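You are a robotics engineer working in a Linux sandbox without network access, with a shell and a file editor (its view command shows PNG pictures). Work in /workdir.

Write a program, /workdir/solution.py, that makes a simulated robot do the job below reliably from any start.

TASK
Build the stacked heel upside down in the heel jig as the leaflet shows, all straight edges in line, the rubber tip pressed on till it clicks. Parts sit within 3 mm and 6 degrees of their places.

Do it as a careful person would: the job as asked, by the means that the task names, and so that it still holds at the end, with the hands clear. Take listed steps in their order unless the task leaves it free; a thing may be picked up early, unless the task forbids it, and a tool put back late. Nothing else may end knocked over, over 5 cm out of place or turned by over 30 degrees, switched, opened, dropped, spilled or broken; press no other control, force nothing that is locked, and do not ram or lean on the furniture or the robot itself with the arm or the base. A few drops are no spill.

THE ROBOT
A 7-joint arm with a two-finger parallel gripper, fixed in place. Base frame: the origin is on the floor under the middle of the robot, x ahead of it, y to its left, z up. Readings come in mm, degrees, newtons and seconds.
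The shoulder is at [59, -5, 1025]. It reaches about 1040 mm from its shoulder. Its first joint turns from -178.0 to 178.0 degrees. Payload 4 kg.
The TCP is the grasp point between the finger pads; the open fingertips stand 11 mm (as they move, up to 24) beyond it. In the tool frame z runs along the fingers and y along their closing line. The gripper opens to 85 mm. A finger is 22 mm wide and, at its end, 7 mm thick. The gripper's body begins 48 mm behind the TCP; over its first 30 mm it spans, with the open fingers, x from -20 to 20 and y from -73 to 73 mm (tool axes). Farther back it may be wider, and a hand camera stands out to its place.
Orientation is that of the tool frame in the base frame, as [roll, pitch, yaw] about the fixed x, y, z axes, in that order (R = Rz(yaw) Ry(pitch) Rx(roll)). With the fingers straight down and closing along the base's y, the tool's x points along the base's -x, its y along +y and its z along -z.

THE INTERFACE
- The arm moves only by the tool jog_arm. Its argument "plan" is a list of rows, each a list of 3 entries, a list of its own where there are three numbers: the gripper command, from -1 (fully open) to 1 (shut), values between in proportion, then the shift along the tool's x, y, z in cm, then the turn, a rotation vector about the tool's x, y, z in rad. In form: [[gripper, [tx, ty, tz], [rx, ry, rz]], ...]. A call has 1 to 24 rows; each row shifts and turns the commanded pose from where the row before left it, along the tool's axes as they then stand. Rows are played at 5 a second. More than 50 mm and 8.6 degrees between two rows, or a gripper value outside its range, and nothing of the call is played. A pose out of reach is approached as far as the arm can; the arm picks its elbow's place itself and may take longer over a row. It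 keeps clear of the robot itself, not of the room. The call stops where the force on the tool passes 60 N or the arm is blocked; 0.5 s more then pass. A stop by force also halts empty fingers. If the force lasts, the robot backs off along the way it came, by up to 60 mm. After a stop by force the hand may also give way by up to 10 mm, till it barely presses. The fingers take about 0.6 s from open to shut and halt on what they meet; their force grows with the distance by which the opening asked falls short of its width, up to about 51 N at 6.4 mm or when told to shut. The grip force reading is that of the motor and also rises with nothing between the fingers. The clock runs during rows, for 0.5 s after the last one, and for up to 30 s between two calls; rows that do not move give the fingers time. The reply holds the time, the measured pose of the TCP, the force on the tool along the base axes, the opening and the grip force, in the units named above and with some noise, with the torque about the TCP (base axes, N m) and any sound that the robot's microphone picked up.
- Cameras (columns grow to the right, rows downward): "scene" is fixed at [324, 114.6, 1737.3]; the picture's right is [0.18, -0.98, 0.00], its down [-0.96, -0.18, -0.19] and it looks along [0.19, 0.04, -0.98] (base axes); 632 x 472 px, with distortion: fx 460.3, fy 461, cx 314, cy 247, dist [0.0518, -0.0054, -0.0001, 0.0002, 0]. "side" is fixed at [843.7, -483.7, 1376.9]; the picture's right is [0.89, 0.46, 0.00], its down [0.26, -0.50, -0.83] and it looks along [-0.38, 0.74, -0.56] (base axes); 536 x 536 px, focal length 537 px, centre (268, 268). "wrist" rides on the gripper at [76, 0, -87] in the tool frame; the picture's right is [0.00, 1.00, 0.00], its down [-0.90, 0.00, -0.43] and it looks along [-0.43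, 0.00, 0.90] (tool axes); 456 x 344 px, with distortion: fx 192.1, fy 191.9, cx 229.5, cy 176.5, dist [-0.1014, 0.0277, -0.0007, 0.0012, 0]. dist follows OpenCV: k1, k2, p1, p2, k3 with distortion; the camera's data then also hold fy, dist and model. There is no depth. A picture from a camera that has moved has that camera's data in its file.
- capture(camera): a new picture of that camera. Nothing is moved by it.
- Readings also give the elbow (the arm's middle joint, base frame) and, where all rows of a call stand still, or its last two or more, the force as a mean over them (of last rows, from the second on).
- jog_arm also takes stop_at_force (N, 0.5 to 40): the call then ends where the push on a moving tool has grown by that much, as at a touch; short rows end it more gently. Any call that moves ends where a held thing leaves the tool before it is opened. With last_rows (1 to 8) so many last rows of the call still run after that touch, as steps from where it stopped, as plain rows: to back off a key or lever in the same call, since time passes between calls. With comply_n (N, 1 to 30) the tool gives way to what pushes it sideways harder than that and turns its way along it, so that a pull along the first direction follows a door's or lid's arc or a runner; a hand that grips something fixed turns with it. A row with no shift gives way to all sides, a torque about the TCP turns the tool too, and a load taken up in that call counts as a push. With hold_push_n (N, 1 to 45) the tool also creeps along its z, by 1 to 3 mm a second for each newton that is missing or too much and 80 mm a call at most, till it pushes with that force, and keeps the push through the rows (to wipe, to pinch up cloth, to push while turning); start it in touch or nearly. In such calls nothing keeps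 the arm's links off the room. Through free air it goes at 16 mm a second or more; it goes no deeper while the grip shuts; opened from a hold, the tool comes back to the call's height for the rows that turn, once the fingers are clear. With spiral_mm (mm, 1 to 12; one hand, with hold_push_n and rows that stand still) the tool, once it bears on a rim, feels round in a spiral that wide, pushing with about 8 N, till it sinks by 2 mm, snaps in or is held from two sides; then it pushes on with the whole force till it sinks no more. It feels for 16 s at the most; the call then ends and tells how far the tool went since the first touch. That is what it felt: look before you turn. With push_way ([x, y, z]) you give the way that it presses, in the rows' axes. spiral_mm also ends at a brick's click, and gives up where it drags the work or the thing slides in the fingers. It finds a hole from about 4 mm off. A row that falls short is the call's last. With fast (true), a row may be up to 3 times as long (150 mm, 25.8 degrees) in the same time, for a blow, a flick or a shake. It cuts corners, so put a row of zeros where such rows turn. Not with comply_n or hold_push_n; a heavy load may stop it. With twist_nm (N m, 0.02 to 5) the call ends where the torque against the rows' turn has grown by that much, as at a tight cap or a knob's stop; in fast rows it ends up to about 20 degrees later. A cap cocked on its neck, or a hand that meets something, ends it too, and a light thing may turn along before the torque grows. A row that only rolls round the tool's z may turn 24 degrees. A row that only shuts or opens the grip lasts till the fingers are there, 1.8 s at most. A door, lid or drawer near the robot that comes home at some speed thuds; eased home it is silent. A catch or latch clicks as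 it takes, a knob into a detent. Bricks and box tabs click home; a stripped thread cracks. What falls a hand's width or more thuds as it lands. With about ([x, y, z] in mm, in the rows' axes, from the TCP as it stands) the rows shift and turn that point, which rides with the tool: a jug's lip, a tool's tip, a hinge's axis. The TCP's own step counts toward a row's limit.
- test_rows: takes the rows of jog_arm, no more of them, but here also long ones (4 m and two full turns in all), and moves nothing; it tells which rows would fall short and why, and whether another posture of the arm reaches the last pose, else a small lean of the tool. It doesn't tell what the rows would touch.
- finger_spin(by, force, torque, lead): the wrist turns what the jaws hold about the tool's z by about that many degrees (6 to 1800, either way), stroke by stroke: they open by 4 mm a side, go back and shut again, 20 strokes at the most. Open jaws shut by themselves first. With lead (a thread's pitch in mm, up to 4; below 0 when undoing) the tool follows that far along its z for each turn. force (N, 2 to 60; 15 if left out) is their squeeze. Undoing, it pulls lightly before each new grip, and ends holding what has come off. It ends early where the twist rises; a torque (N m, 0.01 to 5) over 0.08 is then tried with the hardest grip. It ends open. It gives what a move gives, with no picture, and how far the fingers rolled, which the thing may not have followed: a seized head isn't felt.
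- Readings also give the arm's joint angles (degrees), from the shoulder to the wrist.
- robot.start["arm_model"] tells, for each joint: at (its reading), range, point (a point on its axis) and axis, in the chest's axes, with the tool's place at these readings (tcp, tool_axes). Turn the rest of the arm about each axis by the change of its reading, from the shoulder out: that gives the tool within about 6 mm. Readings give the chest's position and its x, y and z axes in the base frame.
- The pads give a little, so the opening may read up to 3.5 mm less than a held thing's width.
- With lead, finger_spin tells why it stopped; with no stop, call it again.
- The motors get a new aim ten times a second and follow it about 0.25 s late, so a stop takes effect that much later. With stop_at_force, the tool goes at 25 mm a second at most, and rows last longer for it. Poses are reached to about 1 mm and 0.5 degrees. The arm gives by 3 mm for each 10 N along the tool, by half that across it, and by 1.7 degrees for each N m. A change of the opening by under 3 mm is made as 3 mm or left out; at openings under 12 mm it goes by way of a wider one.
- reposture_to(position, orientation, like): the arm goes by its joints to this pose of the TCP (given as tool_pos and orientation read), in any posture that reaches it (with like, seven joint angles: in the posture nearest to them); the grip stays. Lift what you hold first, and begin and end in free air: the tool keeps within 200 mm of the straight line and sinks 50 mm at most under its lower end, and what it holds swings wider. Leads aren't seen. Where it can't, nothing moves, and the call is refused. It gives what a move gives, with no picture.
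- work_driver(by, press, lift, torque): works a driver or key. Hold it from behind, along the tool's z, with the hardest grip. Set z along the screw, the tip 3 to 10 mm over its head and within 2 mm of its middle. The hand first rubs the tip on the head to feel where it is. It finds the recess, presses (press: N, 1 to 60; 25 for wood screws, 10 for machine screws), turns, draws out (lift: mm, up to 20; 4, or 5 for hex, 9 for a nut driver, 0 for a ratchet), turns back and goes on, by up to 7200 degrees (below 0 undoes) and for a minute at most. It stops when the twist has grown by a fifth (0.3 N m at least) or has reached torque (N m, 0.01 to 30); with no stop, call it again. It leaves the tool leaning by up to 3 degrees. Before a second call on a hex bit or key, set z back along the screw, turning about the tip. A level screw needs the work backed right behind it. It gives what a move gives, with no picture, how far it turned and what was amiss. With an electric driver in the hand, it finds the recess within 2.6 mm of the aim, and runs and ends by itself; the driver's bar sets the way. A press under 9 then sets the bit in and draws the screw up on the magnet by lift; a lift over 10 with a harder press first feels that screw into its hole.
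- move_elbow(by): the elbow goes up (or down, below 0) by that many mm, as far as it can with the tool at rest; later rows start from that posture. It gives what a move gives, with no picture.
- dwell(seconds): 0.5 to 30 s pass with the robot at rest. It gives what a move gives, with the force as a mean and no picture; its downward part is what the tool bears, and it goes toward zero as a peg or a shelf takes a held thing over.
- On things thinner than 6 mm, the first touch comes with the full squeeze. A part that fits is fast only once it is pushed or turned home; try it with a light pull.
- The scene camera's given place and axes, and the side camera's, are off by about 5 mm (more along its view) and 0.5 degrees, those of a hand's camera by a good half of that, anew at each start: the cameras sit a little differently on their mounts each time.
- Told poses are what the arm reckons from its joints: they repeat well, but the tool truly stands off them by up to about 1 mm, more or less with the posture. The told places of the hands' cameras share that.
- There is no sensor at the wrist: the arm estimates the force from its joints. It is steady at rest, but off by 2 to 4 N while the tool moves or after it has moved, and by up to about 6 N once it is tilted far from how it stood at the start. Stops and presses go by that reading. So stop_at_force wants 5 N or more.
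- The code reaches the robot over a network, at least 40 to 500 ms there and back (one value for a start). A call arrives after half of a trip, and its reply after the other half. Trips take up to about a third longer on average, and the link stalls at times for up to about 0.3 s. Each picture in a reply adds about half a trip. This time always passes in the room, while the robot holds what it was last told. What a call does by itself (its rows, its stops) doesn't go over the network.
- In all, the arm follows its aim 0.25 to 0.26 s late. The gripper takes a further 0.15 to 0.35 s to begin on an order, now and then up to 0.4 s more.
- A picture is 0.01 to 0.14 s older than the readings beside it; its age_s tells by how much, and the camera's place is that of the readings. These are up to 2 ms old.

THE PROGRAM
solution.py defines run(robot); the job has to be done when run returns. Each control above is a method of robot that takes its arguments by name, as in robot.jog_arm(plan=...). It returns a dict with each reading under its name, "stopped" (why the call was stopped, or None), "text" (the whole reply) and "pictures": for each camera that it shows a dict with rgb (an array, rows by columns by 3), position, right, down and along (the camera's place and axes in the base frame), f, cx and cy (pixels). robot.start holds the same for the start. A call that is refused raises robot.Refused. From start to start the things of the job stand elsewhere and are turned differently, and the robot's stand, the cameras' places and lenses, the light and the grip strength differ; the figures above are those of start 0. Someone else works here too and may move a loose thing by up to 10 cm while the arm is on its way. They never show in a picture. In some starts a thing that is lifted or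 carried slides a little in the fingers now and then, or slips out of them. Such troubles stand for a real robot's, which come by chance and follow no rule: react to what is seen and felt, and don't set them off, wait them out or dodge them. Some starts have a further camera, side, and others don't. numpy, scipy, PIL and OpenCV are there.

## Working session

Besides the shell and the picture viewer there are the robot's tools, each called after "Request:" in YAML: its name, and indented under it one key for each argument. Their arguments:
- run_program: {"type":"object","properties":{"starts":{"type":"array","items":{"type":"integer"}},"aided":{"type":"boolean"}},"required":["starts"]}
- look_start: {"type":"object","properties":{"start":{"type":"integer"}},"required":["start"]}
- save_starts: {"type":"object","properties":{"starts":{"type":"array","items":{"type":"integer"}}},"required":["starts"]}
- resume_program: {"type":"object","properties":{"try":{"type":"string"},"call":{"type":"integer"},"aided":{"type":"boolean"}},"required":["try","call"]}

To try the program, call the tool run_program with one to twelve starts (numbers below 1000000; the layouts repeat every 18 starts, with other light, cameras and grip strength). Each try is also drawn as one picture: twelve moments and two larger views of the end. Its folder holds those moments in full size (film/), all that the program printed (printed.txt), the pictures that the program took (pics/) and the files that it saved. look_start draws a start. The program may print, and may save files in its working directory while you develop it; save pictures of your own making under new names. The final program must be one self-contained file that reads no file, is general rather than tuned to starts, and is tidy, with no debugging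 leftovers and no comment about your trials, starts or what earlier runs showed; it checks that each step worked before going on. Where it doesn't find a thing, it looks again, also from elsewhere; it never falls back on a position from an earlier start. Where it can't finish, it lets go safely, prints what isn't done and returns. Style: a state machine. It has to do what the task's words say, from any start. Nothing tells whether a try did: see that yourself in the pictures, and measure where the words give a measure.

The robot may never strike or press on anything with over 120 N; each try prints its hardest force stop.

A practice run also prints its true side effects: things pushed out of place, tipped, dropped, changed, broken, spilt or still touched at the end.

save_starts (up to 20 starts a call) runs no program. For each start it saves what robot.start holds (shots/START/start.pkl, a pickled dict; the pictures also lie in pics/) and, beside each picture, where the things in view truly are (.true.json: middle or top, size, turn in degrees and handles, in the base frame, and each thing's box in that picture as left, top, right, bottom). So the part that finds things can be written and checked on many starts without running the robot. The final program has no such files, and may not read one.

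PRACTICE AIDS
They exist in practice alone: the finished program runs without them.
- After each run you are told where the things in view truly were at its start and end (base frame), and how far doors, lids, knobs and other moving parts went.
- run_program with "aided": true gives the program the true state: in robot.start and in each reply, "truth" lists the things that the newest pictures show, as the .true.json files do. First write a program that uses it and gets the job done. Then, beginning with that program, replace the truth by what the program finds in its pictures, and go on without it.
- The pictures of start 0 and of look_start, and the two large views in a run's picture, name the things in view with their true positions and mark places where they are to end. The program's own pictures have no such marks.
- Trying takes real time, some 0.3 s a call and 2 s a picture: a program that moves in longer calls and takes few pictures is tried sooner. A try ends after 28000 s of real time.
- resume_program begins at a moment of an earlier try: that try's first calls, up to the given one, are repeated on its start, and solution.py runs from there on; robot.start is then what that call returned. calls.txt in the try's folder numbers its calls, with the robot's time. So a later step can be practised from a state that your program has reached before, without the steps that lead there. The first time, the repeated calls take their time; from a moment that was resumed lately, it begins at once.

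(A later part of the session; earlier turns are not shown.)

Request:
run_program:
  starts: [119,123,124,125,126,127,128,129,130,131,132,133]

```text
start 119: the program ran to its end; ended at 433 s after 320 calls; force stops 0; side effects: none; picture: runs/030_start119/film.png
truly, at the start (base frame, mm): heel seat middle [453.0, 496.0, 769.0], turned -35.0 degrees; heel lift middle [560.0, 55.0, 744.0], turned -98.0 degrees; heel lift middle [357.0, 240.0, 744.0], turned 7.0 degrees; heel lift middle [871.0, 10.0, 744.0], turned -59.0 degrees; heel lift middle [678.0, 233.0, 744.0], turned 105.0 degrees; heel lift middle [484.0, 336.0, 744.0], turned -159.0 degrees; rubber heel tip middle [674.0, -100.0, 745.0], turned -145.0 degrees; letter t type middle [240.0, 410.0, 752.0], turned -35.0 degrees; letter s type middle [283.0, 453.0, 752.0], turned -40.0 degrees
truly, at the end (base frame, mm): heel seat middle [550.0, 224.0, 781.0], turned -45.0 degrees; heel lift middle [549.0, 224.0, 770.0], turned -45.0 degrees; heel lift middle [548.0, 223.0, 778.0], turned -45.0 degrees; heel lift middle [547.0, 222.0, 786.0], turned -46.0 degrees; heel lift middle [547.0, 221.0, 794.0], turned -46.0 degrees; heel lift middle [547.0, 221.0, 802.0], turned -45.0 degrees; rubber heel tip middle [546.0, 220.0, 812.0], turned -46.0 degrees
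[426 p57] The rubber tip has clicked home.
[432 p57] The heel is built.

start 123: the program ran to its end; ended at 481 s after 292 calls; force stops 0; side effects: none; picture: runs/030_start123/film.png
truly, at the start (base frame, mm): heel seat middle [465.0, 214.0, 769.0], turned 139.0 degrees; heel lift middle [714.0, 182.0, 744.0], turned 0.0 degrees; heel lift middle [350.0, 264.0, 744.0], turned 135.0 degrees; heel lift middle [704.0, -60.0, 744.0], turned -122.0 degrees; heel lift middle [436.0, 371.0, 744.0], turned -28.0 degrees; heel lift middle [521.0, 161.0, 744.0], turned -56.0 degrees; rubber heel tip middle [570.0, 39.0, 745.0], turned 160.0 degrees; letter a type middle [233.0, 488.0, 752.0], turned 135.0 degrees; letter t type middle [276.0, 445.0, 752.0], turned -35.0 degrees; letter u type middle [276.0, 530.0, 752.0], turned -130.0 degrees; letter s type middle [318.0, 488.0, 752.0], turned -40.0 degrees; letter e type middle [318.0, 573.0, 752.0], turned 45.0 degrees; letter r type middle [361.0, 530.0, 752.0], turned 131.0 degrees; type chase middle [150.0, 659.0, 760.0], turned -45.0 degrees; thumb nut middle [375.0, 601.0, 747.0], turned -135.0 degrees; locking bar middle [239.0, 748.0, 744.0], turned -45.0 degrees
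truly, at the end (base frame, mm): heel seat middle [585.0, 259.0, 781.0], turned -45.0 degrees; heel lift middle [585.0, 259.0, 770.0], turned -45.0 degrees; heel lift middle [584.0, 258.0, 778.0], turned -45.0 degrees; heel lift middle [583.0, 257.0, 786.0], turned -44.0 degrees; heel lift middle [582.0, 257.0, 794.0], turned -44.0 degrees; heel lift middle [581.0, 256.0, 802.0], turned -45.0 degrees; rubber heel tip middle [581.0, 255.0, 812.0], turned -45.0 degrees
[471 p53] The rubber tip has clicked home.
[480 p53] The heel is built.

start 124: the program ran to its end; ended at 459 s after 283 calls; force stops 0; side effects: none; picture: runs/030_start124/film.png
truly, at the start (base frame, mm): heel seat middle [405.0, 592.0, 769.0], turned -88.0 degrees; heel lift middle [670.0, 106.0, 744.0], turned -135.0 degrees; heel lift middle [473.0, 402.0, 744.0], turned 132.0 degrees; heel lift middle [602.0, 202.0, 744.0], turned -129.0 degrees; heel lift middle [353.0, 243.0, 744.0], turned 48.0 degrees; heel lift middle [561.0, 72.0, 744.0], turned -137.0 degrees; rubber heel tip middle [636.0, 19.0, 745.0], turned -7.0 degrees
truly, at the end (base frame, mm): heel seat middle [479.0, 295.0, 781.0], turned -45.0 degrees; heel lift middle [478.0, 294.0, 770.0], turned -45.0 degrees; heel lift middle [478.0, 293.0, 778.0], turned -45.0 degrees; heel lift middle [477.0, 293.0, 786.0], turned -45.0 degrees; heel lift middle [477.0, 292.0, 794.0], turned -45.0 degrees; heel lift middle [476.0, 291.0, 802.0], turned -45.0 degrees; rubber heel tip middle [475.0, 291.0, 812.0], turned -45.0 degrees
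[450 p51] The rubber tip has clicked home.
[458 p51] The heel is built.

start 125: the program ran to its end; ended at 464 s after 329 calls; force stops 0; side effects: none; picture: runs/030_start125/film.png
truly, at the start (base frame, mm): heel seat middle [431.0, 329.0, 769.0], turned -39.0 degrees; heel lift middle [750.0, 31.0, 744.0], turned -106.0 degrees; heel lift middle [310.0, 434.0, 744.0], turned 7.0 degrees; heel lift middle [759.0, 257.0, 744.0], turned -72.0 degrees; heel lift middle [494.0, 261.0, 744.0], turned -180.0 degrees; heel lift middle [647.0, 315.0, 744.0], turned -172.0 degrees; rubber heel tip middle [594.0, 156.0, 745.0], turned -169.0 degrees
truly, at the end (base frame, mm): heel seat middle [549.0, 366.0, 781.0], turned -45.0 degrees; heel lift middle [549.0, 365.0, 770.0], turned -45.0 degrees; heel lift middle [548.0, 365.0, 778.0], turned -45.0 degrees; heel lift middle [547.0, 364.0, 786.0], turned -45.0 degrees; heel lift middle [547.0, 364.0, 794.0], turned -45.0 degrees; heel lift middle [545.0, 363.0, 802.0], turned -45.0 degrees; rubber heel tip middle [545.0, 362.0, 812.0], turned -45.0 degrees
[413 p55] PRESS: the fingers did not meet the rubber tip.
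[456 p61] The rubber tip has clicked home.
[464 p61] The heel is built.

start 126: the program ran to its end; ended at 525 s after 367 calls; force stops 0; side effects: none; picture: runs/030_start126/film.png
truly, at the start (base frame, mm): heel seat middle [362.0, 278.0, 769.0], turned -5.0 degrees; heel lift middle [770.0, 224.0, 744.0], turned 130.0 degrees; heel lift middle [448.0, 183.0, 744.0], turned 66.0 degrees; heel lift middle [539.0, 138.0, 744.0], turned 128.0 degrees; heel lift middle [581.0, 49.0, 744.0], turned 113.0 degrees; heel lift middle [665.0, 123.0, 744.0], turned -148.0 degrees; rubber heel tip middle [741.0, 82.0, 745.0], turned 45.0 degrees; letter t type middle [311.0, 410.0, 752.0], turned -35.0 degrees; letter s type middle [353.0, 453.0, 752.0], turned -40.0 degrees; letter a type middle [269.0, 453.0, 752.0], turned 135.0 degrees; letter r type middle [396.0, 495.0, 752.0], turned 131.0 degrees; letter u type middle [311.0, 495.0, 752.0], turned -130.0 degrees
truly, at the end (base frame, mm): heel seat middle [620.0, 224.0, 781.0], turned -45.0 degrees; heel lift middle [620.0, 224.0, 770.0], turned -45.0 degrees; heel lift middle [619.0, 223.0, 778.0], turned -45.0 degrees; heel lift middle [618.0, 223.0, 786.0], turned -45.0 degrees; heel lift middle [617.0, 222.0, 794.0], turned -45.0 degrees; heel lift middle [617.0, 221.0, 802.0], turned -45.0 degrees; rubber heel tip middle [616.0, 220.0, 812.0], turned -45.0 degrees
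[364 p46] PICK: the fingers did not come down beside the blue lift.
[518 p65] The rubber tip has clicked home.
[525 p65] The heel is built.

start 127: the program ran to its end; ended at 565 s after 363 calls; force stops 0; side effects: none; picture: runs/030_start127/film.png
truly, at the start (base frame, mm): heel seat middle [797.0, 255.0, 769.0], turned 125.0 degrees; heel lift middle [725.0, 174.0, 744.0], turned 85.0 degrees; heel lift middle [509.0, 303.0, 744.0], turned 141.0 degrees; heel lift middle [629.0, 418.0, 744.0], turned 88.0 degrees; heel lift middle [455.0, 371.0, 744.0], turned -84.0 degrees; heel lift middle [505.0, 193.0, 744.0], turned 82.0 degrees; rubber heel tip middle [642.0, 103.0, 745.0], turned -173.0 degrees
truly, at the end (base frame, mm): heel seat middle [620.0, 295.0, 781.0], turned -45.0 degrees; heel lift middle [620.0, 294.0, 770.0], turned -45.0 degrees; heel lift middle [619.0, 293.0, 778.0], turned -45.0 degrees; heel lift middle [619.0, 293.0, 786.0], turned -45.0 degrees; heel lift middle [618.0, 292.0, 794.0], turned -45.0 degrees; heel lift middle [617.0, 292.0, 802.0], turned -45.0 degrees; rubber heel tip middle [616.0, 291.0, 812.0], turned -44.0 degrees
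[226 p25] PLACE: the part slipped out of the fingers.
[557 p64] The rubber tip has clicked home.
[565 p64] The heel is built.

start 128: the program ran to its end; ended at 418 s after 311 calls; force stops 0; side effects: none; picture: runs/030_start128/film.png
truly, at the start (base frame, mm): heel seat middle [387.0, 451.0, 769.0], turned -159.0 degrees; heel lift middle [462.0, 238.0, 744.0], turned -140.0 degrees; heel lift middle [470.0, 530.0, 744.0], turned -12.0 degrees; heel lift middle [644.0, 188.0, 744.0], turned 174.0 degrees; heel lift middle [386.0, 318.0, 744.0], turned 161.0 degrees; heel lift middle [560.0, 126.0, 744.0], turned 127.0 degrees; rubber heel tip middle [711.0, 66.0, 745.0], turned -115.0 degrees; letter t type middle [240.0, 552.0, 752.0], turned -35.0 degrees; letter a type middle [198.0, 594.0, 752.0], turned 135.0 degrees; letter s type middle [283.0, 594.0, 752.0], turned -40.0 degrees; letter u type middle [240.0, 636.0, 752.0], turned -130.0 degrees; letter r type middle [325.0, 636.0, 752.0], turned 131.0 degrees; letter e type middle [283.0, 679.0, 752.0], turned 45.0 degrees; thumb nut middle [339.0, 707.0, 747.0], turned -135.0 degrees; type chase middle [115.0, 765.0, 760.0], turned -45.0 degrees
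truly, at the end (base frame, mm): heel seat middle [550.0, 366.0, 781.0], turned -46.0 degrees; heel lift middle [549.0, 366.0, 770.0], turned -46.0 degrees; heel lift middle [548.0, 365.0, 778.0], turned -46.0 degrees; heel lift middle [547.0, 364.0, 786.0], turned -46.0 degrees; heel lift middle [547.0, 363.0, 794.0], turned -45.0 degrees; heel lift middle [547.0, 362.0, 802.0], turned -46.0 degrees; rubber heel tip middle [545.0, 362.0, 812.0], turned -46.0 degrees
[411 p55] The rubber tip has clicked home.
[418 p55] The heel is built.

start 129: the program ran to its end; ended at 469 s after 294 calls; force stops 0; side effects: none; picture: runs/030_start129/film.png
truly, at the start (base frame, mm): heel seat middle [392.0, 396.0, 769.0], turned -102.0 degrees; heel lift middle [576.0, 329.0, 744.0], turned 132.0 degrees; heel lift middle [215.0, 354.0, 744.0], turned 48.0 degrees; heel lift middle [428.0, 129.0, 744.0], turned -94.0 degrees; heel lift middle [376.0, 262.0, 744.0], turned -59.0 degrees; heel lift middle [542.0, 138.0, 744.0], turned -30.0 degrees; rubber heel tip middle [701.0, 56.0, 745.0], turned -48.0 degrees; letter s type middle [247.0, 488.0, 752.0], turned -40.0 degrees; letter t type middle [205.0, 445.0, 752.0], turned -35.0 degrees; letter r type middle [290.0, 530.0, 752.0], turned 131.0 degrees; letter u type middle [205.0, 530.0, 752.0], turned -130.0 degrees; letter a type middle [163.0, 488.0, 752.0], turned 135.0 degrees; letter e type middle [247.0, 573.0, 752.0], turned 45.0 degrees; thumb nut middle [304.0, 601.0, 747.0], turned -135.0 degrees; leaflet middle [677.0, 493.0, 873.0], turned -45.0 degrees
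truly, at the end (base frame, mm): heel seat middle [514.0, 259.0, 781.0], turned -45.0 degrees; heel lift middle [514.0, 258.0, 770.0], turned -46.0 degrees; heel lift middle [514.0, 258.0, 778.0], turned -45.0 degrees; heel lift middle [513.0, 258.0, 786.0], turned -45.0 degrees; heel lift middle [512.0, 256.0, 794.0], turned -45.0 degrees; heel lift middle [511.0, 256.0, 802.0], turned -45.0 degrees; rubber heel tip middle [510.0, 255.0, 813.0], turned -45.0 degrees
[460 p54] The rubber tip has clicked home.
[469 p54] The heel is built.

start 130: the program ran to its end; ended at 422 s after 323 calls; force stops 0; side effects: none; picture: runs/030_start130/film.png
truly, at the start (base frame, mm): heel seat middle [512.0, 155.0, 769.0], turned -42.0 degrees; heel lift middle [632.0, 365.0, 744.0], turned 47.0 degrees; heel lift middle [394.0, 350.0, 744.0], turned 29.0 degrees; heel lift middle [743.0, 20.0, 744.0], turned 164.0 degrees; heel lift middle [482.0, 251.0, 744.0], turned -106.0 degrees; heel lift middle [737.0, 251.0, 744.0], turned 137.0 degrees; rubber heel tip middle [835.0, 203.0, 745.0], turned 26.0 degrees; letter t type middle [276.0, 445.0, 752.0], turned -35.0 degrees; letter a type middle [233.0, 488.0, 752.0], turned 135.0 degrees; letter s type middle [318.0, 488.0, 752.0], turned -40.0 degrees; letter u type middle [276.0, 530.0, 752.0], turned -130.0 degrees; letter r type middle [361.0, 530.0, 752.0], turned 131.0 degrees; letter e type middle [318.0, 573.0, 752.0], turned 45.0 degrees; thumb nut middle [375.0, 601.0, 747.0], turned -135.0 degrees; type chase middle [150.0, 659.0, 760.0], turned -45.0 degrees
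truly, at the end (base frame, mm): heel seat middle [585.0, 259.0, 781.0], turned -45.0 degrees; heel lift middle [585.0, 259.0, 770.0], turned -45.0 degrees; heel lift middle [584.0, 258.0, 778.0], turned -45.0 degrees; heel lift middle [583.0, 258.0, 786.0], turned -45.0 degrees; heel lift middle [583.0, 256.0, 794.0], turned -45.0 degrees; heel lift middle [582.0, 256.0, 802.0], turned -45.0 degrees; rubber heel tip middle [581.0, 255.0, 812.0], turned -45.0 degrees
[414 p57] The rubber tip has clicked home.
[422 p57] The heel is built.

start 131: the program ran to its end; ended at 529 s after 331 calls; force stops 0; side effects: none; picture: runs/030_start131/film.png
truly, at the start (base frame, mm): heel seat middle [490.0, 355.0, 769.0], turned -52.0 degrees; heel lift middle [706.0, 7.0, 744.0], turned 141.0 degrees; heel lift middle [355.0, 145.0, 744.0], turned 73.0 degrees; heel lift middle [578.0, 220.0, 744.0], turned -179.0 degrees; heel lift middle [295.0, 385.0, 744.0], turned -135.0 degrees; heel lift middle [401.0, 404.0, 744.0], turned 138.0 degrees; rubber heel tip middle [515.0, 69.0, 745.0], turned -102.0 degrees; leaflet middle [646.0, 438.0, 873.0], turned -49.0 degrees; letter s type middle [212.0, 453.0, 752.0], turned -40.0 degrees; letter t type middle [170.0, 410.0, 752.0], turned -35.0 degrees; letter r type middle [254.0, 495.0, 752.0], turned 131.0 degrees
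truly, at the end (base frame, mm): heel seat middle [479.0, 224.0, 781.0], turned -45.0 degrees; heel lift middle [478.0, 223.0, 770.0], turned -45.0 degrees; heel lift middle [478.0, 223.0, 778.0], turned -44.0 degrees; heel lift middle [477.0, 223.0, 786.0], turned -45.0 degrees; heel lift middle [476.0, 222.0, 794.0], turned -45.0 degrees; heel lift middle [475.0, 221.0, 802.0], turned -44.0 degrees; rubber heel tip middle [475.0, 220.0, 812.0], turned -45.0 degrees
[186 p21] PICK: the cream lift is no longer between the fingers.
[521 p61] The rubber tip has clicked home.
[529 p61] The heel is built.

start 132: the program ran to its end; ended at 412 s after 291 calls; force stops 0; side effects: none; picture: runs/030_start132/film.png
truly, at the start (base frame, mm): heel seat middle [426.0, 173.0, 769.0], turned 125.0 degrees; heel lift middle [744.0, 149.0, 744.0], turned -172.0 degrees; heel lift middle [527.0, 361.0, 744.0], turned -160.0 degrees; heel lift middle [585.0, 133.0, 744.0], turned -29.0 degrees; heel lift middle [288.0, 396.0, 744.0], turned 168.0 degrees; heel lift middle [413.0, 416.0, 744.0], turned 6.0 degrees; rubber heel tip middle [619.0, 272.0, 745.0], turned 134.0 degrees; letter t type middle [205.0, 445.0, 752.0], turned -35.0 degrees; letter s type middle [247.0, 488.0, 752.0], turned -40.0 degrees; letter r type middle [290.0, 530.0, 752.0], turned 131.0 degrees; letter a type middle [163.0, 488.0, 752.0], turned 135.0 degrees; letter u type middle [205.0, 530.0, 752.0], turned -130.0 degrees; letter e type middle [247.0, 573.0, 752.0], turned 45.0 degrees; thumb nut middle [304.0, 601.0, 747.0], turned -135.0 degrees; leaflet middle [674.0, 444.0, 873.0], turned -45.0 degrees
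truly, at the end (base frame, mm): heel seat middle [515.0, 259.0, 781.0], turned -45.0 degrees; heel lift middle [514.0, 259.0, 770.0], turned -45.0 degrees; heel lift middle [514.0, 258.0, 778.0], turned -45.0 degrees; heel lift middle [513.0, 257.0, 786.0], turned -45.0 degrees; heel lift middle [512.0, 256.0, 794.0], turned -45.0 degrees; heel lift middle [511.0, 256.0, 802.0], turned -45.0 degrees; rubber heel tip middle [510.0, 255.0, 812.0], turned -45.0 degrees
[405 p51] The rubber tip has clicked home.
[412 p51] The heel is built.

start 133: the program ran to its end; ended at 375 s after 287 calls; force stops 0; side effects: none; picture: runs/030_start133/film.png
truly, at the start (base frame, mm): heel seat middle [586.0, 308.0, 769.0], turned -4.0 degrees; heel lift middle [460.0, 292.0, 744.0], turned -52.0 degrees; heel lift middle [445.0, 154.0, 744.0], turned -42.0 degrees; heel lift middle [723.0, 9.0, 744.0], turned -30.0 degrees; heel lift middle [426.0, 457.0, 744.0], turned 126.0 degrees; heel lift middle [595.0, -27.0, 744.0], turned 160.0 degrees; rubber heel tip middle [621.0, 91.0, 745.0], turned -15.0 degrees; letter t type middle [240.0, 410.0, 752.0], turned -35.0 degrees; letter s type middle [283.0, 453.0, 752.0], turned -40.0 degrees; leaflet middle [723.0, 415.0, 873.0], turned -50.0 degrees; letter r type middle [325.0, 495.0, 752.0], turned 131.0 degrees; letter a type middle [198.0, 453.0, 752.0], turned 135.0 degrees; letter u type middle [240.0, 495.0, 752.0], turned -130.0 degrees; letter e type middle [283.0, 537.0, 752.0], turned 45.0 degrees
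truly, at the end (base frame, mm): heel seat middle [550.0, 224.0, 781.0], turned -45.0 degrees; heel lift middle [549.0, 224.0, 770.0], turned -46.0 degrees; heel lift middle [548.0, 223.0, 778.0], turned -45.0 degrees; heel lift middle [547.0, 222.0, 786.0], turned -45.0 degrees; heel lift middle [546.0, 221.0, 794.0], turned -45.0 degrees; heel lift middle [546.0, 221.0, 802.0], turned -45.0 degrees; rubber heel tip middle [545.0, 220.0, 812.0], turned -46.0 degrees
[369 p52] The rubber tip has clicked home.
[375 p52] The heel is built.
```

```bash
cd /workdir && sed -n '/blue lift is in place/,$p' runs/030_start125/dev.txt | cut -c1-190; echo; sed -n '/blue lift is in place/,$p' runs/030_start129/dev.txt | cut -c1-190; grep -h proud runs/0{28,29,30}*/dev.txt | awk '{printf "%s ", $4}'; grep -h "mount" runs/030_start125/dev.txt; grep -h ground runs/030_start125/dev.txt
```

```text
[349 p48] The blue lift is in place.
[359 p49] holes 0.98 42
[360 p49] grasp 90 0 12 True
[366 p49] ground True 0.3
[368 p50] pre [-0.27  0.22 -0.12 -0.1  -0.1  -0.03]
[373 p51] shut 43.9 46.0 [ 1.72  0.45  0.    0.    0.   -0.35] 0.64
[380 p52] held [ 0.29 -0.25  0.   -0.24  0.   -0.08] 0.93
[380 p52] top [-0.62 -0.2   0.06] 0.89 [-0.15  0.34 -0.61] 0.8 blue lift
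[380 p52] pins [-0.8   1.32 -0.24] 0.85 [-0.78  0.81 -0.25]
[384 p53] held [ 0.31 -0.43 -0.02  1.45 -0.    0.14] 0.84
[384 p53] line [ 0.43 -0.28  0.42  1.63  0.13 -0.03]
[386 p54] held [ 0.25 -0.42 -0.02  1.38 -0.    0.29] 0.84
[386 p54] line [-0.51 -0.21  0.06  0.36  0.01  0.41]
[393 p54] entry [0. 0.] [ 0.55  0.99 55.54  0.62 -0.01  0.42] [-0.6, -2.3, 9.1]
[395 p54] press 15 55.65 [-3.3, -4.7, 17.0] False
[397 p54] press 25 55.51 [-6.2, -6.4, 24.7] False
[397 p54]    ! {'heard': 'snap'} [545.9, 362.3, 826.5] 45.9 [32.1, 52.6, -9.6, 65.8, 8.5, 62.6, 2.7]
[399 p54] press 35 53.15 [-7.5, -10.7, 34.9] True
[407 p55] top [ 0.48  0.35 -0.16] 0.73 [ 0.04 -0.01 -1.16] 0.4 rubber tip
[413 p55] PRESS: the fingers did not meet the rubber tip.
[438 p59] search [543.19 360.23 739.44] 0.91 [544.02 361.19 805.66  -0.87   0.11 -45.21]
[442 p60] top [ 0.53  0.66 -0.27] 0.76 [ 0.05 -0.01 -1.17] 0.5 rubber tip
[451 p60] proud 0.48 True
[456 p61] top [ 0.69  0.52 -0.23] 0.7 [ 0.05 -0.   -1.16] 0.4 rubber tip
[456 p61] The rubber tip has clicked home.
[464 p61] The heel is built.

[382 p46] The blue lift is in place.
[389 p47] holes 1.01 31
[391 p47] grasp 90 0 12 True
[398 p47] ground True 0.12
[401 p48] pre [-0.52 -0.29 -1.05 -0.   -0.   -0.3 ]
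[406 p49] shut 43.9 46.0 [ 0.44 -0.19  0.    0.    0.   -4.39] 0.67
[414 p50] held [ 0.3   0.29  0.   -0.75  0.01 -0.32] 0.91
[414 p50] top [-0.17  0.44  0.08] 0.86 [-0.14  0.34 -0.58] 0.9 blue lift
[414 p50] pins [ 0.42  1.13 -0.27] 0.89 [ 0.41  0.58 -0.26]
[418 p51] held [ 0.3   0.21 -0.01  1.81 -0.01 -0.  ] 0.82
[418 p51] line [-0.47 -0.9  -0.5   2.73 -0.    0.51]
[422 p52] held [ 0.31  0.22 -0.01  1.56 -0.01 -0.07] 0.87
[422 p52] line [ 0.46 -0.69 -0.12  0.33  0.13 -0.04]
[430 p52] entry [0. 0.] [-0.26  1.16 55.58  0.23 -0.08 -0.11] [-2.0, -1.7, 9.4]
[432 p52] press 15 55.5 [-3.8, -1.6, 16.3] False
[434 p52] press 25 55.46 [-6.1, -2.0, 25.8] False
[434 p52]    ! {'heard': 'snap'} [510.9, 255.7, 826.7] 45.9 [35.4, 42.2, 10.0, 87.8, -8.5, 51.7, 21.9]
[436 p52] press 35 52.8 [-11.3, -4.5, 35.6] True
[438 p52]    ! {'heard': 'pop'} [511.1, 255.9, 828.2] 58.1 [35.6, 42.2, 10.1, 87.4, -8.2, 52.5, 21.5]
[446 p53] top [-0.1   1.16  0.7 ] 0.57 [ 0.06 -0.01 -1.14] 0.5 rubber tip
[454 p53] proud 1.4 True
[460 p54] top [-0.3   1.24  1.13] 0.58 [ 0.05 -0.02 -1.17] 0.5 rubber tip
[460 p54] The rubber tip has clicked home.
[469 p54] The heel is built.
0.38 0.52 0.42 -0.2 0.38 0.1 0.3 0.38 0.56 0.3 0.4 0.4 0.08 0.44 0.28 0.22 0.38 0.3 0.5 0.3 0.26 0.42 0.52 0.08 0.36 0.52 0.48 0.08 0.24 0.24 1.4 0.38 0.16 0.5 0.04 [53 p7] mount [ 1.76  1.92 -1.71 -0.29  0.37  0.08] [543.19 360.23 739.44] -44.86
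[66 p8] ground True 0.48
[110 p16] ground True 0.41
[155 p22] ground True 0.41
[200 p28] ground True 0.32
[228 p31] ground True 0.21
[273 p37] ground True 0.21
[318 p43] ground False 0.22
[366 p49] ground True 0.3
```

```bash
cd /workdir && ls && wc -l src/*.py && cat src/c_arm.py
```

```text
build.sh
pics
runs
shots
solution.py
src
start0
w
  287 src/a_geometry.py
  478 src/b_vision.py
  208 src/c_arm.py
  340 src/d_bench.py
  590 src/e_job.py
   59 src/z_dev.py
 1962 total


# ------------------------------------------------------------------ the arm

FULL_OPENING = 85.0
UPPER_ARM, FOREARM, WRIST_BEHIND_TCP = 421.0, 314.5, 309.5
WRIST_RANGE, BEND_RANGE, ROLL_RANGE = (290.0, 712.0), 110.0, 165.0
ROW_SHIFT, ROW_TURN, ROWS_PER_CALL = 40.0, 7.5, 24


class Trouble(Exception):
    """A step has not worked; the message says what was seen or felt."""


def tool_pose(position, yaw, lean=0.0):
    """Fingers down and the camera toward `yaw`; `lean` points the fingers that way, too."""
    return make_pose(position, (180, 0, yaw)) @ twist([0, 0, 0, 0, lean, 0])


def between(a, b, share):
    six = untwist(inv(a) @ b)
    return a @ twist(share * six)


class Arm:
    def __init__(self, robot):
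        self.robot, self.reading = robot, robot.start
        joints = np.array(robot.start["arm_model"]["point"]) + robot.start["chest position"]
        self.shoulder = np.r_[joints[0, :2], joints[1, 2]]
        self.aim = self.pose            # the commanded pose, from which the next rows start
        self.opening_asked = min(self.opening, FULL_OPENING)
        self.held_width = None
        self.pushing = self.clicked = self.cramped = False

    @property
    def pose(self):
        return make_pose(self.reading["tool_pos"], self.reading["orientation"])

    @property
    def opening(self):
        return self.reading["opening"]

    @property
    def fingertips(self):
        """The height of the lowest point of the fingers."""
        return self.pose[2, 3] - finger_drop(self.pose, self.opening)

    def wrist(self, pose):
        """The wrist's level distance and bearing from the shoulder, and its height over it."""
        x, y, z = apply(pose, (0, 0, -WRIST_BEHIND_TCP)) - self.shoulder
        return np.hypot(x, y), np.degrees(np.arctan2(y, x)), z

    def roll(self, pose):
        """About how far the last joint is turned at that pose."""
        return wrap(yaw_of(pose) - self.wrist(pose)[1])

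    def reaches(self, pose, spare=0.0):
        """Whether the arm gets there with its elbow up."""
        radius, bearing, height = self.wrist(pose)
        span = np.hypot(radius, height)
        if not WRIST_RANGE[0] + spare < span < WRIST_RANGE[1] - spare:
            return False
        slope = np.arctan2(height, radius) - np.arccos(
            (span ** 2 + FOREARM ** 2 - UPPER_ARM ** 2) / (2 * span * FOREARM))
        forearm = np.cos(slope) * heading(bearing) + [0, 0, np.sin(slope)]
        return (forearm @ pose[:3, 2] > np.cos(np.radians(BEND_RANGE))
                and abs(self.roll(pose)) < ROLL_RANGE - spare / 2)

    def arc_to(self, target):
        """Poses on an arc round the shoulder, turning the way that the last joint can go."""
        start, last_joint = self.aim, self.reading["joint angles"][6]
        first = np.array([*self.wrist(start)[:2], last_joint + wrap(self.roll(start) - last_joint)])
        last = np.array([*self.wrist(target)[:2], self.roll(target)])
        leans = [make_pose((0, 0, 0), (0, 0, -yaw_of(pose))) @ pose for pose in (start, target)]
        poses = []
        for share in np.linspace(0, 1, 25):
            radius, bearing, roll = first + share * (last - first)
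            pose = make_pose((0, 0, 0), (0, 0, bearing + roll)) @ between(*leans, share)
            pose[:3, 3] = self.shoulder + radius * heading(bearing) + WRIST_BEHIND_TCP * pose[:3, 2]
            pose[2, 3] = start[2, 3] + share * (target[2, 3] - start[2, 3])
            poses.append(pose)
        return poses

    def take(self, reply):
        self.reading = reply
        self.clicked |= any(sound in str(reply.get("heard")) for sound in ("snap", "click"))
        if self.held_width is not None and (self.opening < self.held_width - 12
                                            or "left the tool" in str(reply["stopped"])):
            self.held_width, self.aim, self.pushing = None, self.pose, False
            raise Trouble("the part slipped out of the fingers")

    def play(self, poses, **options):
        """Goes through the poses, one row each. Tells whether the rows ran to their end."""
        grip = 1 - 2 * self.opening_asked / FULL_OPENING
        for first in range(0, len(poses), ROWS_PER_CALL):
            rows = []
            for pose in poses[first:first + ROWS_PER_CALL]:
                six, self.aim = untwist(inv(self.aim) @ pose), pose
                rows.append([grip, (six[:3] / 10).tolist(), np.radians(six[3:]).tolist()])
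            self.take(self.robot.jog_arm(plan=rows, **options))
            self.cramped = "out of reach" in self.reading["text"]
            if self.reading["stopped"] or self.cramped:
                self.aim = self.pose
                return False
        return True

    def follow(self, poses):
        """Goes along the poses in free air, in even rows."""
        poses = [self.aim, *poses]
        steps = np.array([untwist(inv(a) @ b) for a, b in zip(poses, poses[1:])])
        rows = np.maximum(np.linalg.norm(steps[:, :3], axis=1) / ROW_SHIFT,
                          np.linalg.norm(steps[:, 3:], axis=1) / ROW_TURN)
        run = np.r_[0, np.cumsum(rows + 1e-6)]
        places = np.interp(np.linspace(0, run[-1], int(run[-1]) + 2)[1:], run, range(len(poses)))
        legs = np.minimum(places.astype(int), len(poses) - 2)
        path = [between(poses[leg], poses[leg + 1], at - leg) for leg, at in zip(legs, places)]
        ended = self.play(path)
        miss = np.linalg.norm(self.pose[:3, 3] - self.aim[:3, 3])
        self.aim = between(self.aim, self.pose, 0.4 if miss < 5 else 1)
        if miss > 5: print("miss", miss)  # DEV
        if not ended or miss > 15:
            raise Trouble("the arm did not get where it was sent")

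    def move(self, target):
        self.follow([target])

    def feel_down(self, depth, pace=1.5, force=6.0):
        """Goes down until the hand or its load touches something. Tells whether it did."""
        start, slow = self.aim, min(depth, 8.0)
        depths = np.r_[np.linspace(0, depth - slow, int(np.ceil((depth - slow) / 4)) + 1)[1:],
                       np.linspace(depth - slow, depth, int(np.ceil(slow / pace)) + 1)[1:]]
        if self.play([raised(start, -each) for each in depths], stop_at_force=force):
            return False
        self.aim = raised(start, self.pose[2, 3] - start[2, 3])
        return True

    def feel_toward(self, target):
        """Goes slowly to the target, unless the hand touches something on the way."""
        start, rows = self.aim, int(np.linalg.norm(target[:3, 3] - self.aim[:3, 3]) / 3) + 1
        path = [between(start, target, (row + 1) / rows) for row in range(rows)]
        self.play(path, stop_at_force=6)

    def push(self, force):
        """Bears on what is under the tool with that force."""
        self.pushing = True
        self.play([self.aim] * 6, hold_push_n=force)

    def wipe(self, way, force):
        """Goes that way over what is under the tool, bearing down on it with that force."""
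        path = [shifted(self.aim, share * way) for share in np.linspace(0, 1, ROWS_PER_CALL)]
        self.play(path, hold_push_n=force, push_way=(-self.aim[2, :3]).tolist())
        self.aim = self.pose

    def ease_off(self):
        """Ends a push, so that the arm does not spring on when the fingers let go."""
        if self.pushing:
            self.push(5)
            self.aim, self.pushing = raised(self.aim, self.pose[2, 3] - self.aim[2, 3] - 2), False

    @property
    def awkward(self):
        """Whether the elbow is down or the wrist turned over, which puts places out of reach."""
        _, upper_arm, swing, _, forearm, bend, _ = self.reading["joint angles"]
        return upper_arm < 0 or abs(swing) > 45 or abs(forearm) > 90 or bend < 0

    def straighten(self, height):
        """Rises into free air and changes to the posture with the elbow up and the wrist plain."""
        for _ in range(12):
            if self.pose[2, 3] < height - 10:
                self.play([raised(self.aim, min(ROW_SHIFT, height - self.pose[2, 3]))])
        x, y, z = self.pose[:3, 3] - self.shoulder
        bearing, radius = np.degrees(np.arctan2(y, x)), np.clip(np.hypot(x, y), 380, 520)
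        for roll, lift in itertools.product((np.clip(self.roll(self.pose), -90, 90), 0), (0, 60)):
            place = self.shoulder + radius * heading(bearing) + [0, 0, z + lift]
            try:
                self.take(self.robot.reposture_to(
                    position=place.tolist(), orientation=[180, 0, float(wrap(bearing + roll))],
                    like=[float(bearing), 20, 0, 90, 0, 70, float(roll)]))
                break
            except self.robot.Refused:
                print("refused", roll, lift, self.reading["joint angles"])  # DEV
                continue
        else:
            self.take(self.robot.move_elbow(by=300))
        print("repostured", self.reading["joint angles"], self.reading["tool_pos"])  # DEV
        self.aim, self.cramped = self.pose, False

    def open_to(self, opening):
        self.held_width = None
        if opening != self.opening_asked:
            self.opening_asked = opening
            self.play([self.aim])

    def shut_on(self, width):
        """Tells whether the fingers have closed on something of that width."""
        self.open_to(0.0)
        self.rest()
        if not width - 6 < self.opening < width + 3:
            return False
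        self.held_width = width
        return True

    def rest(self):
        self.take(self.robot.dwell(seconds=0.5))

    def picture(self, camera):
        self.rest()
        return self.robot.capture(camera=camera)["pictures"][camera]
```

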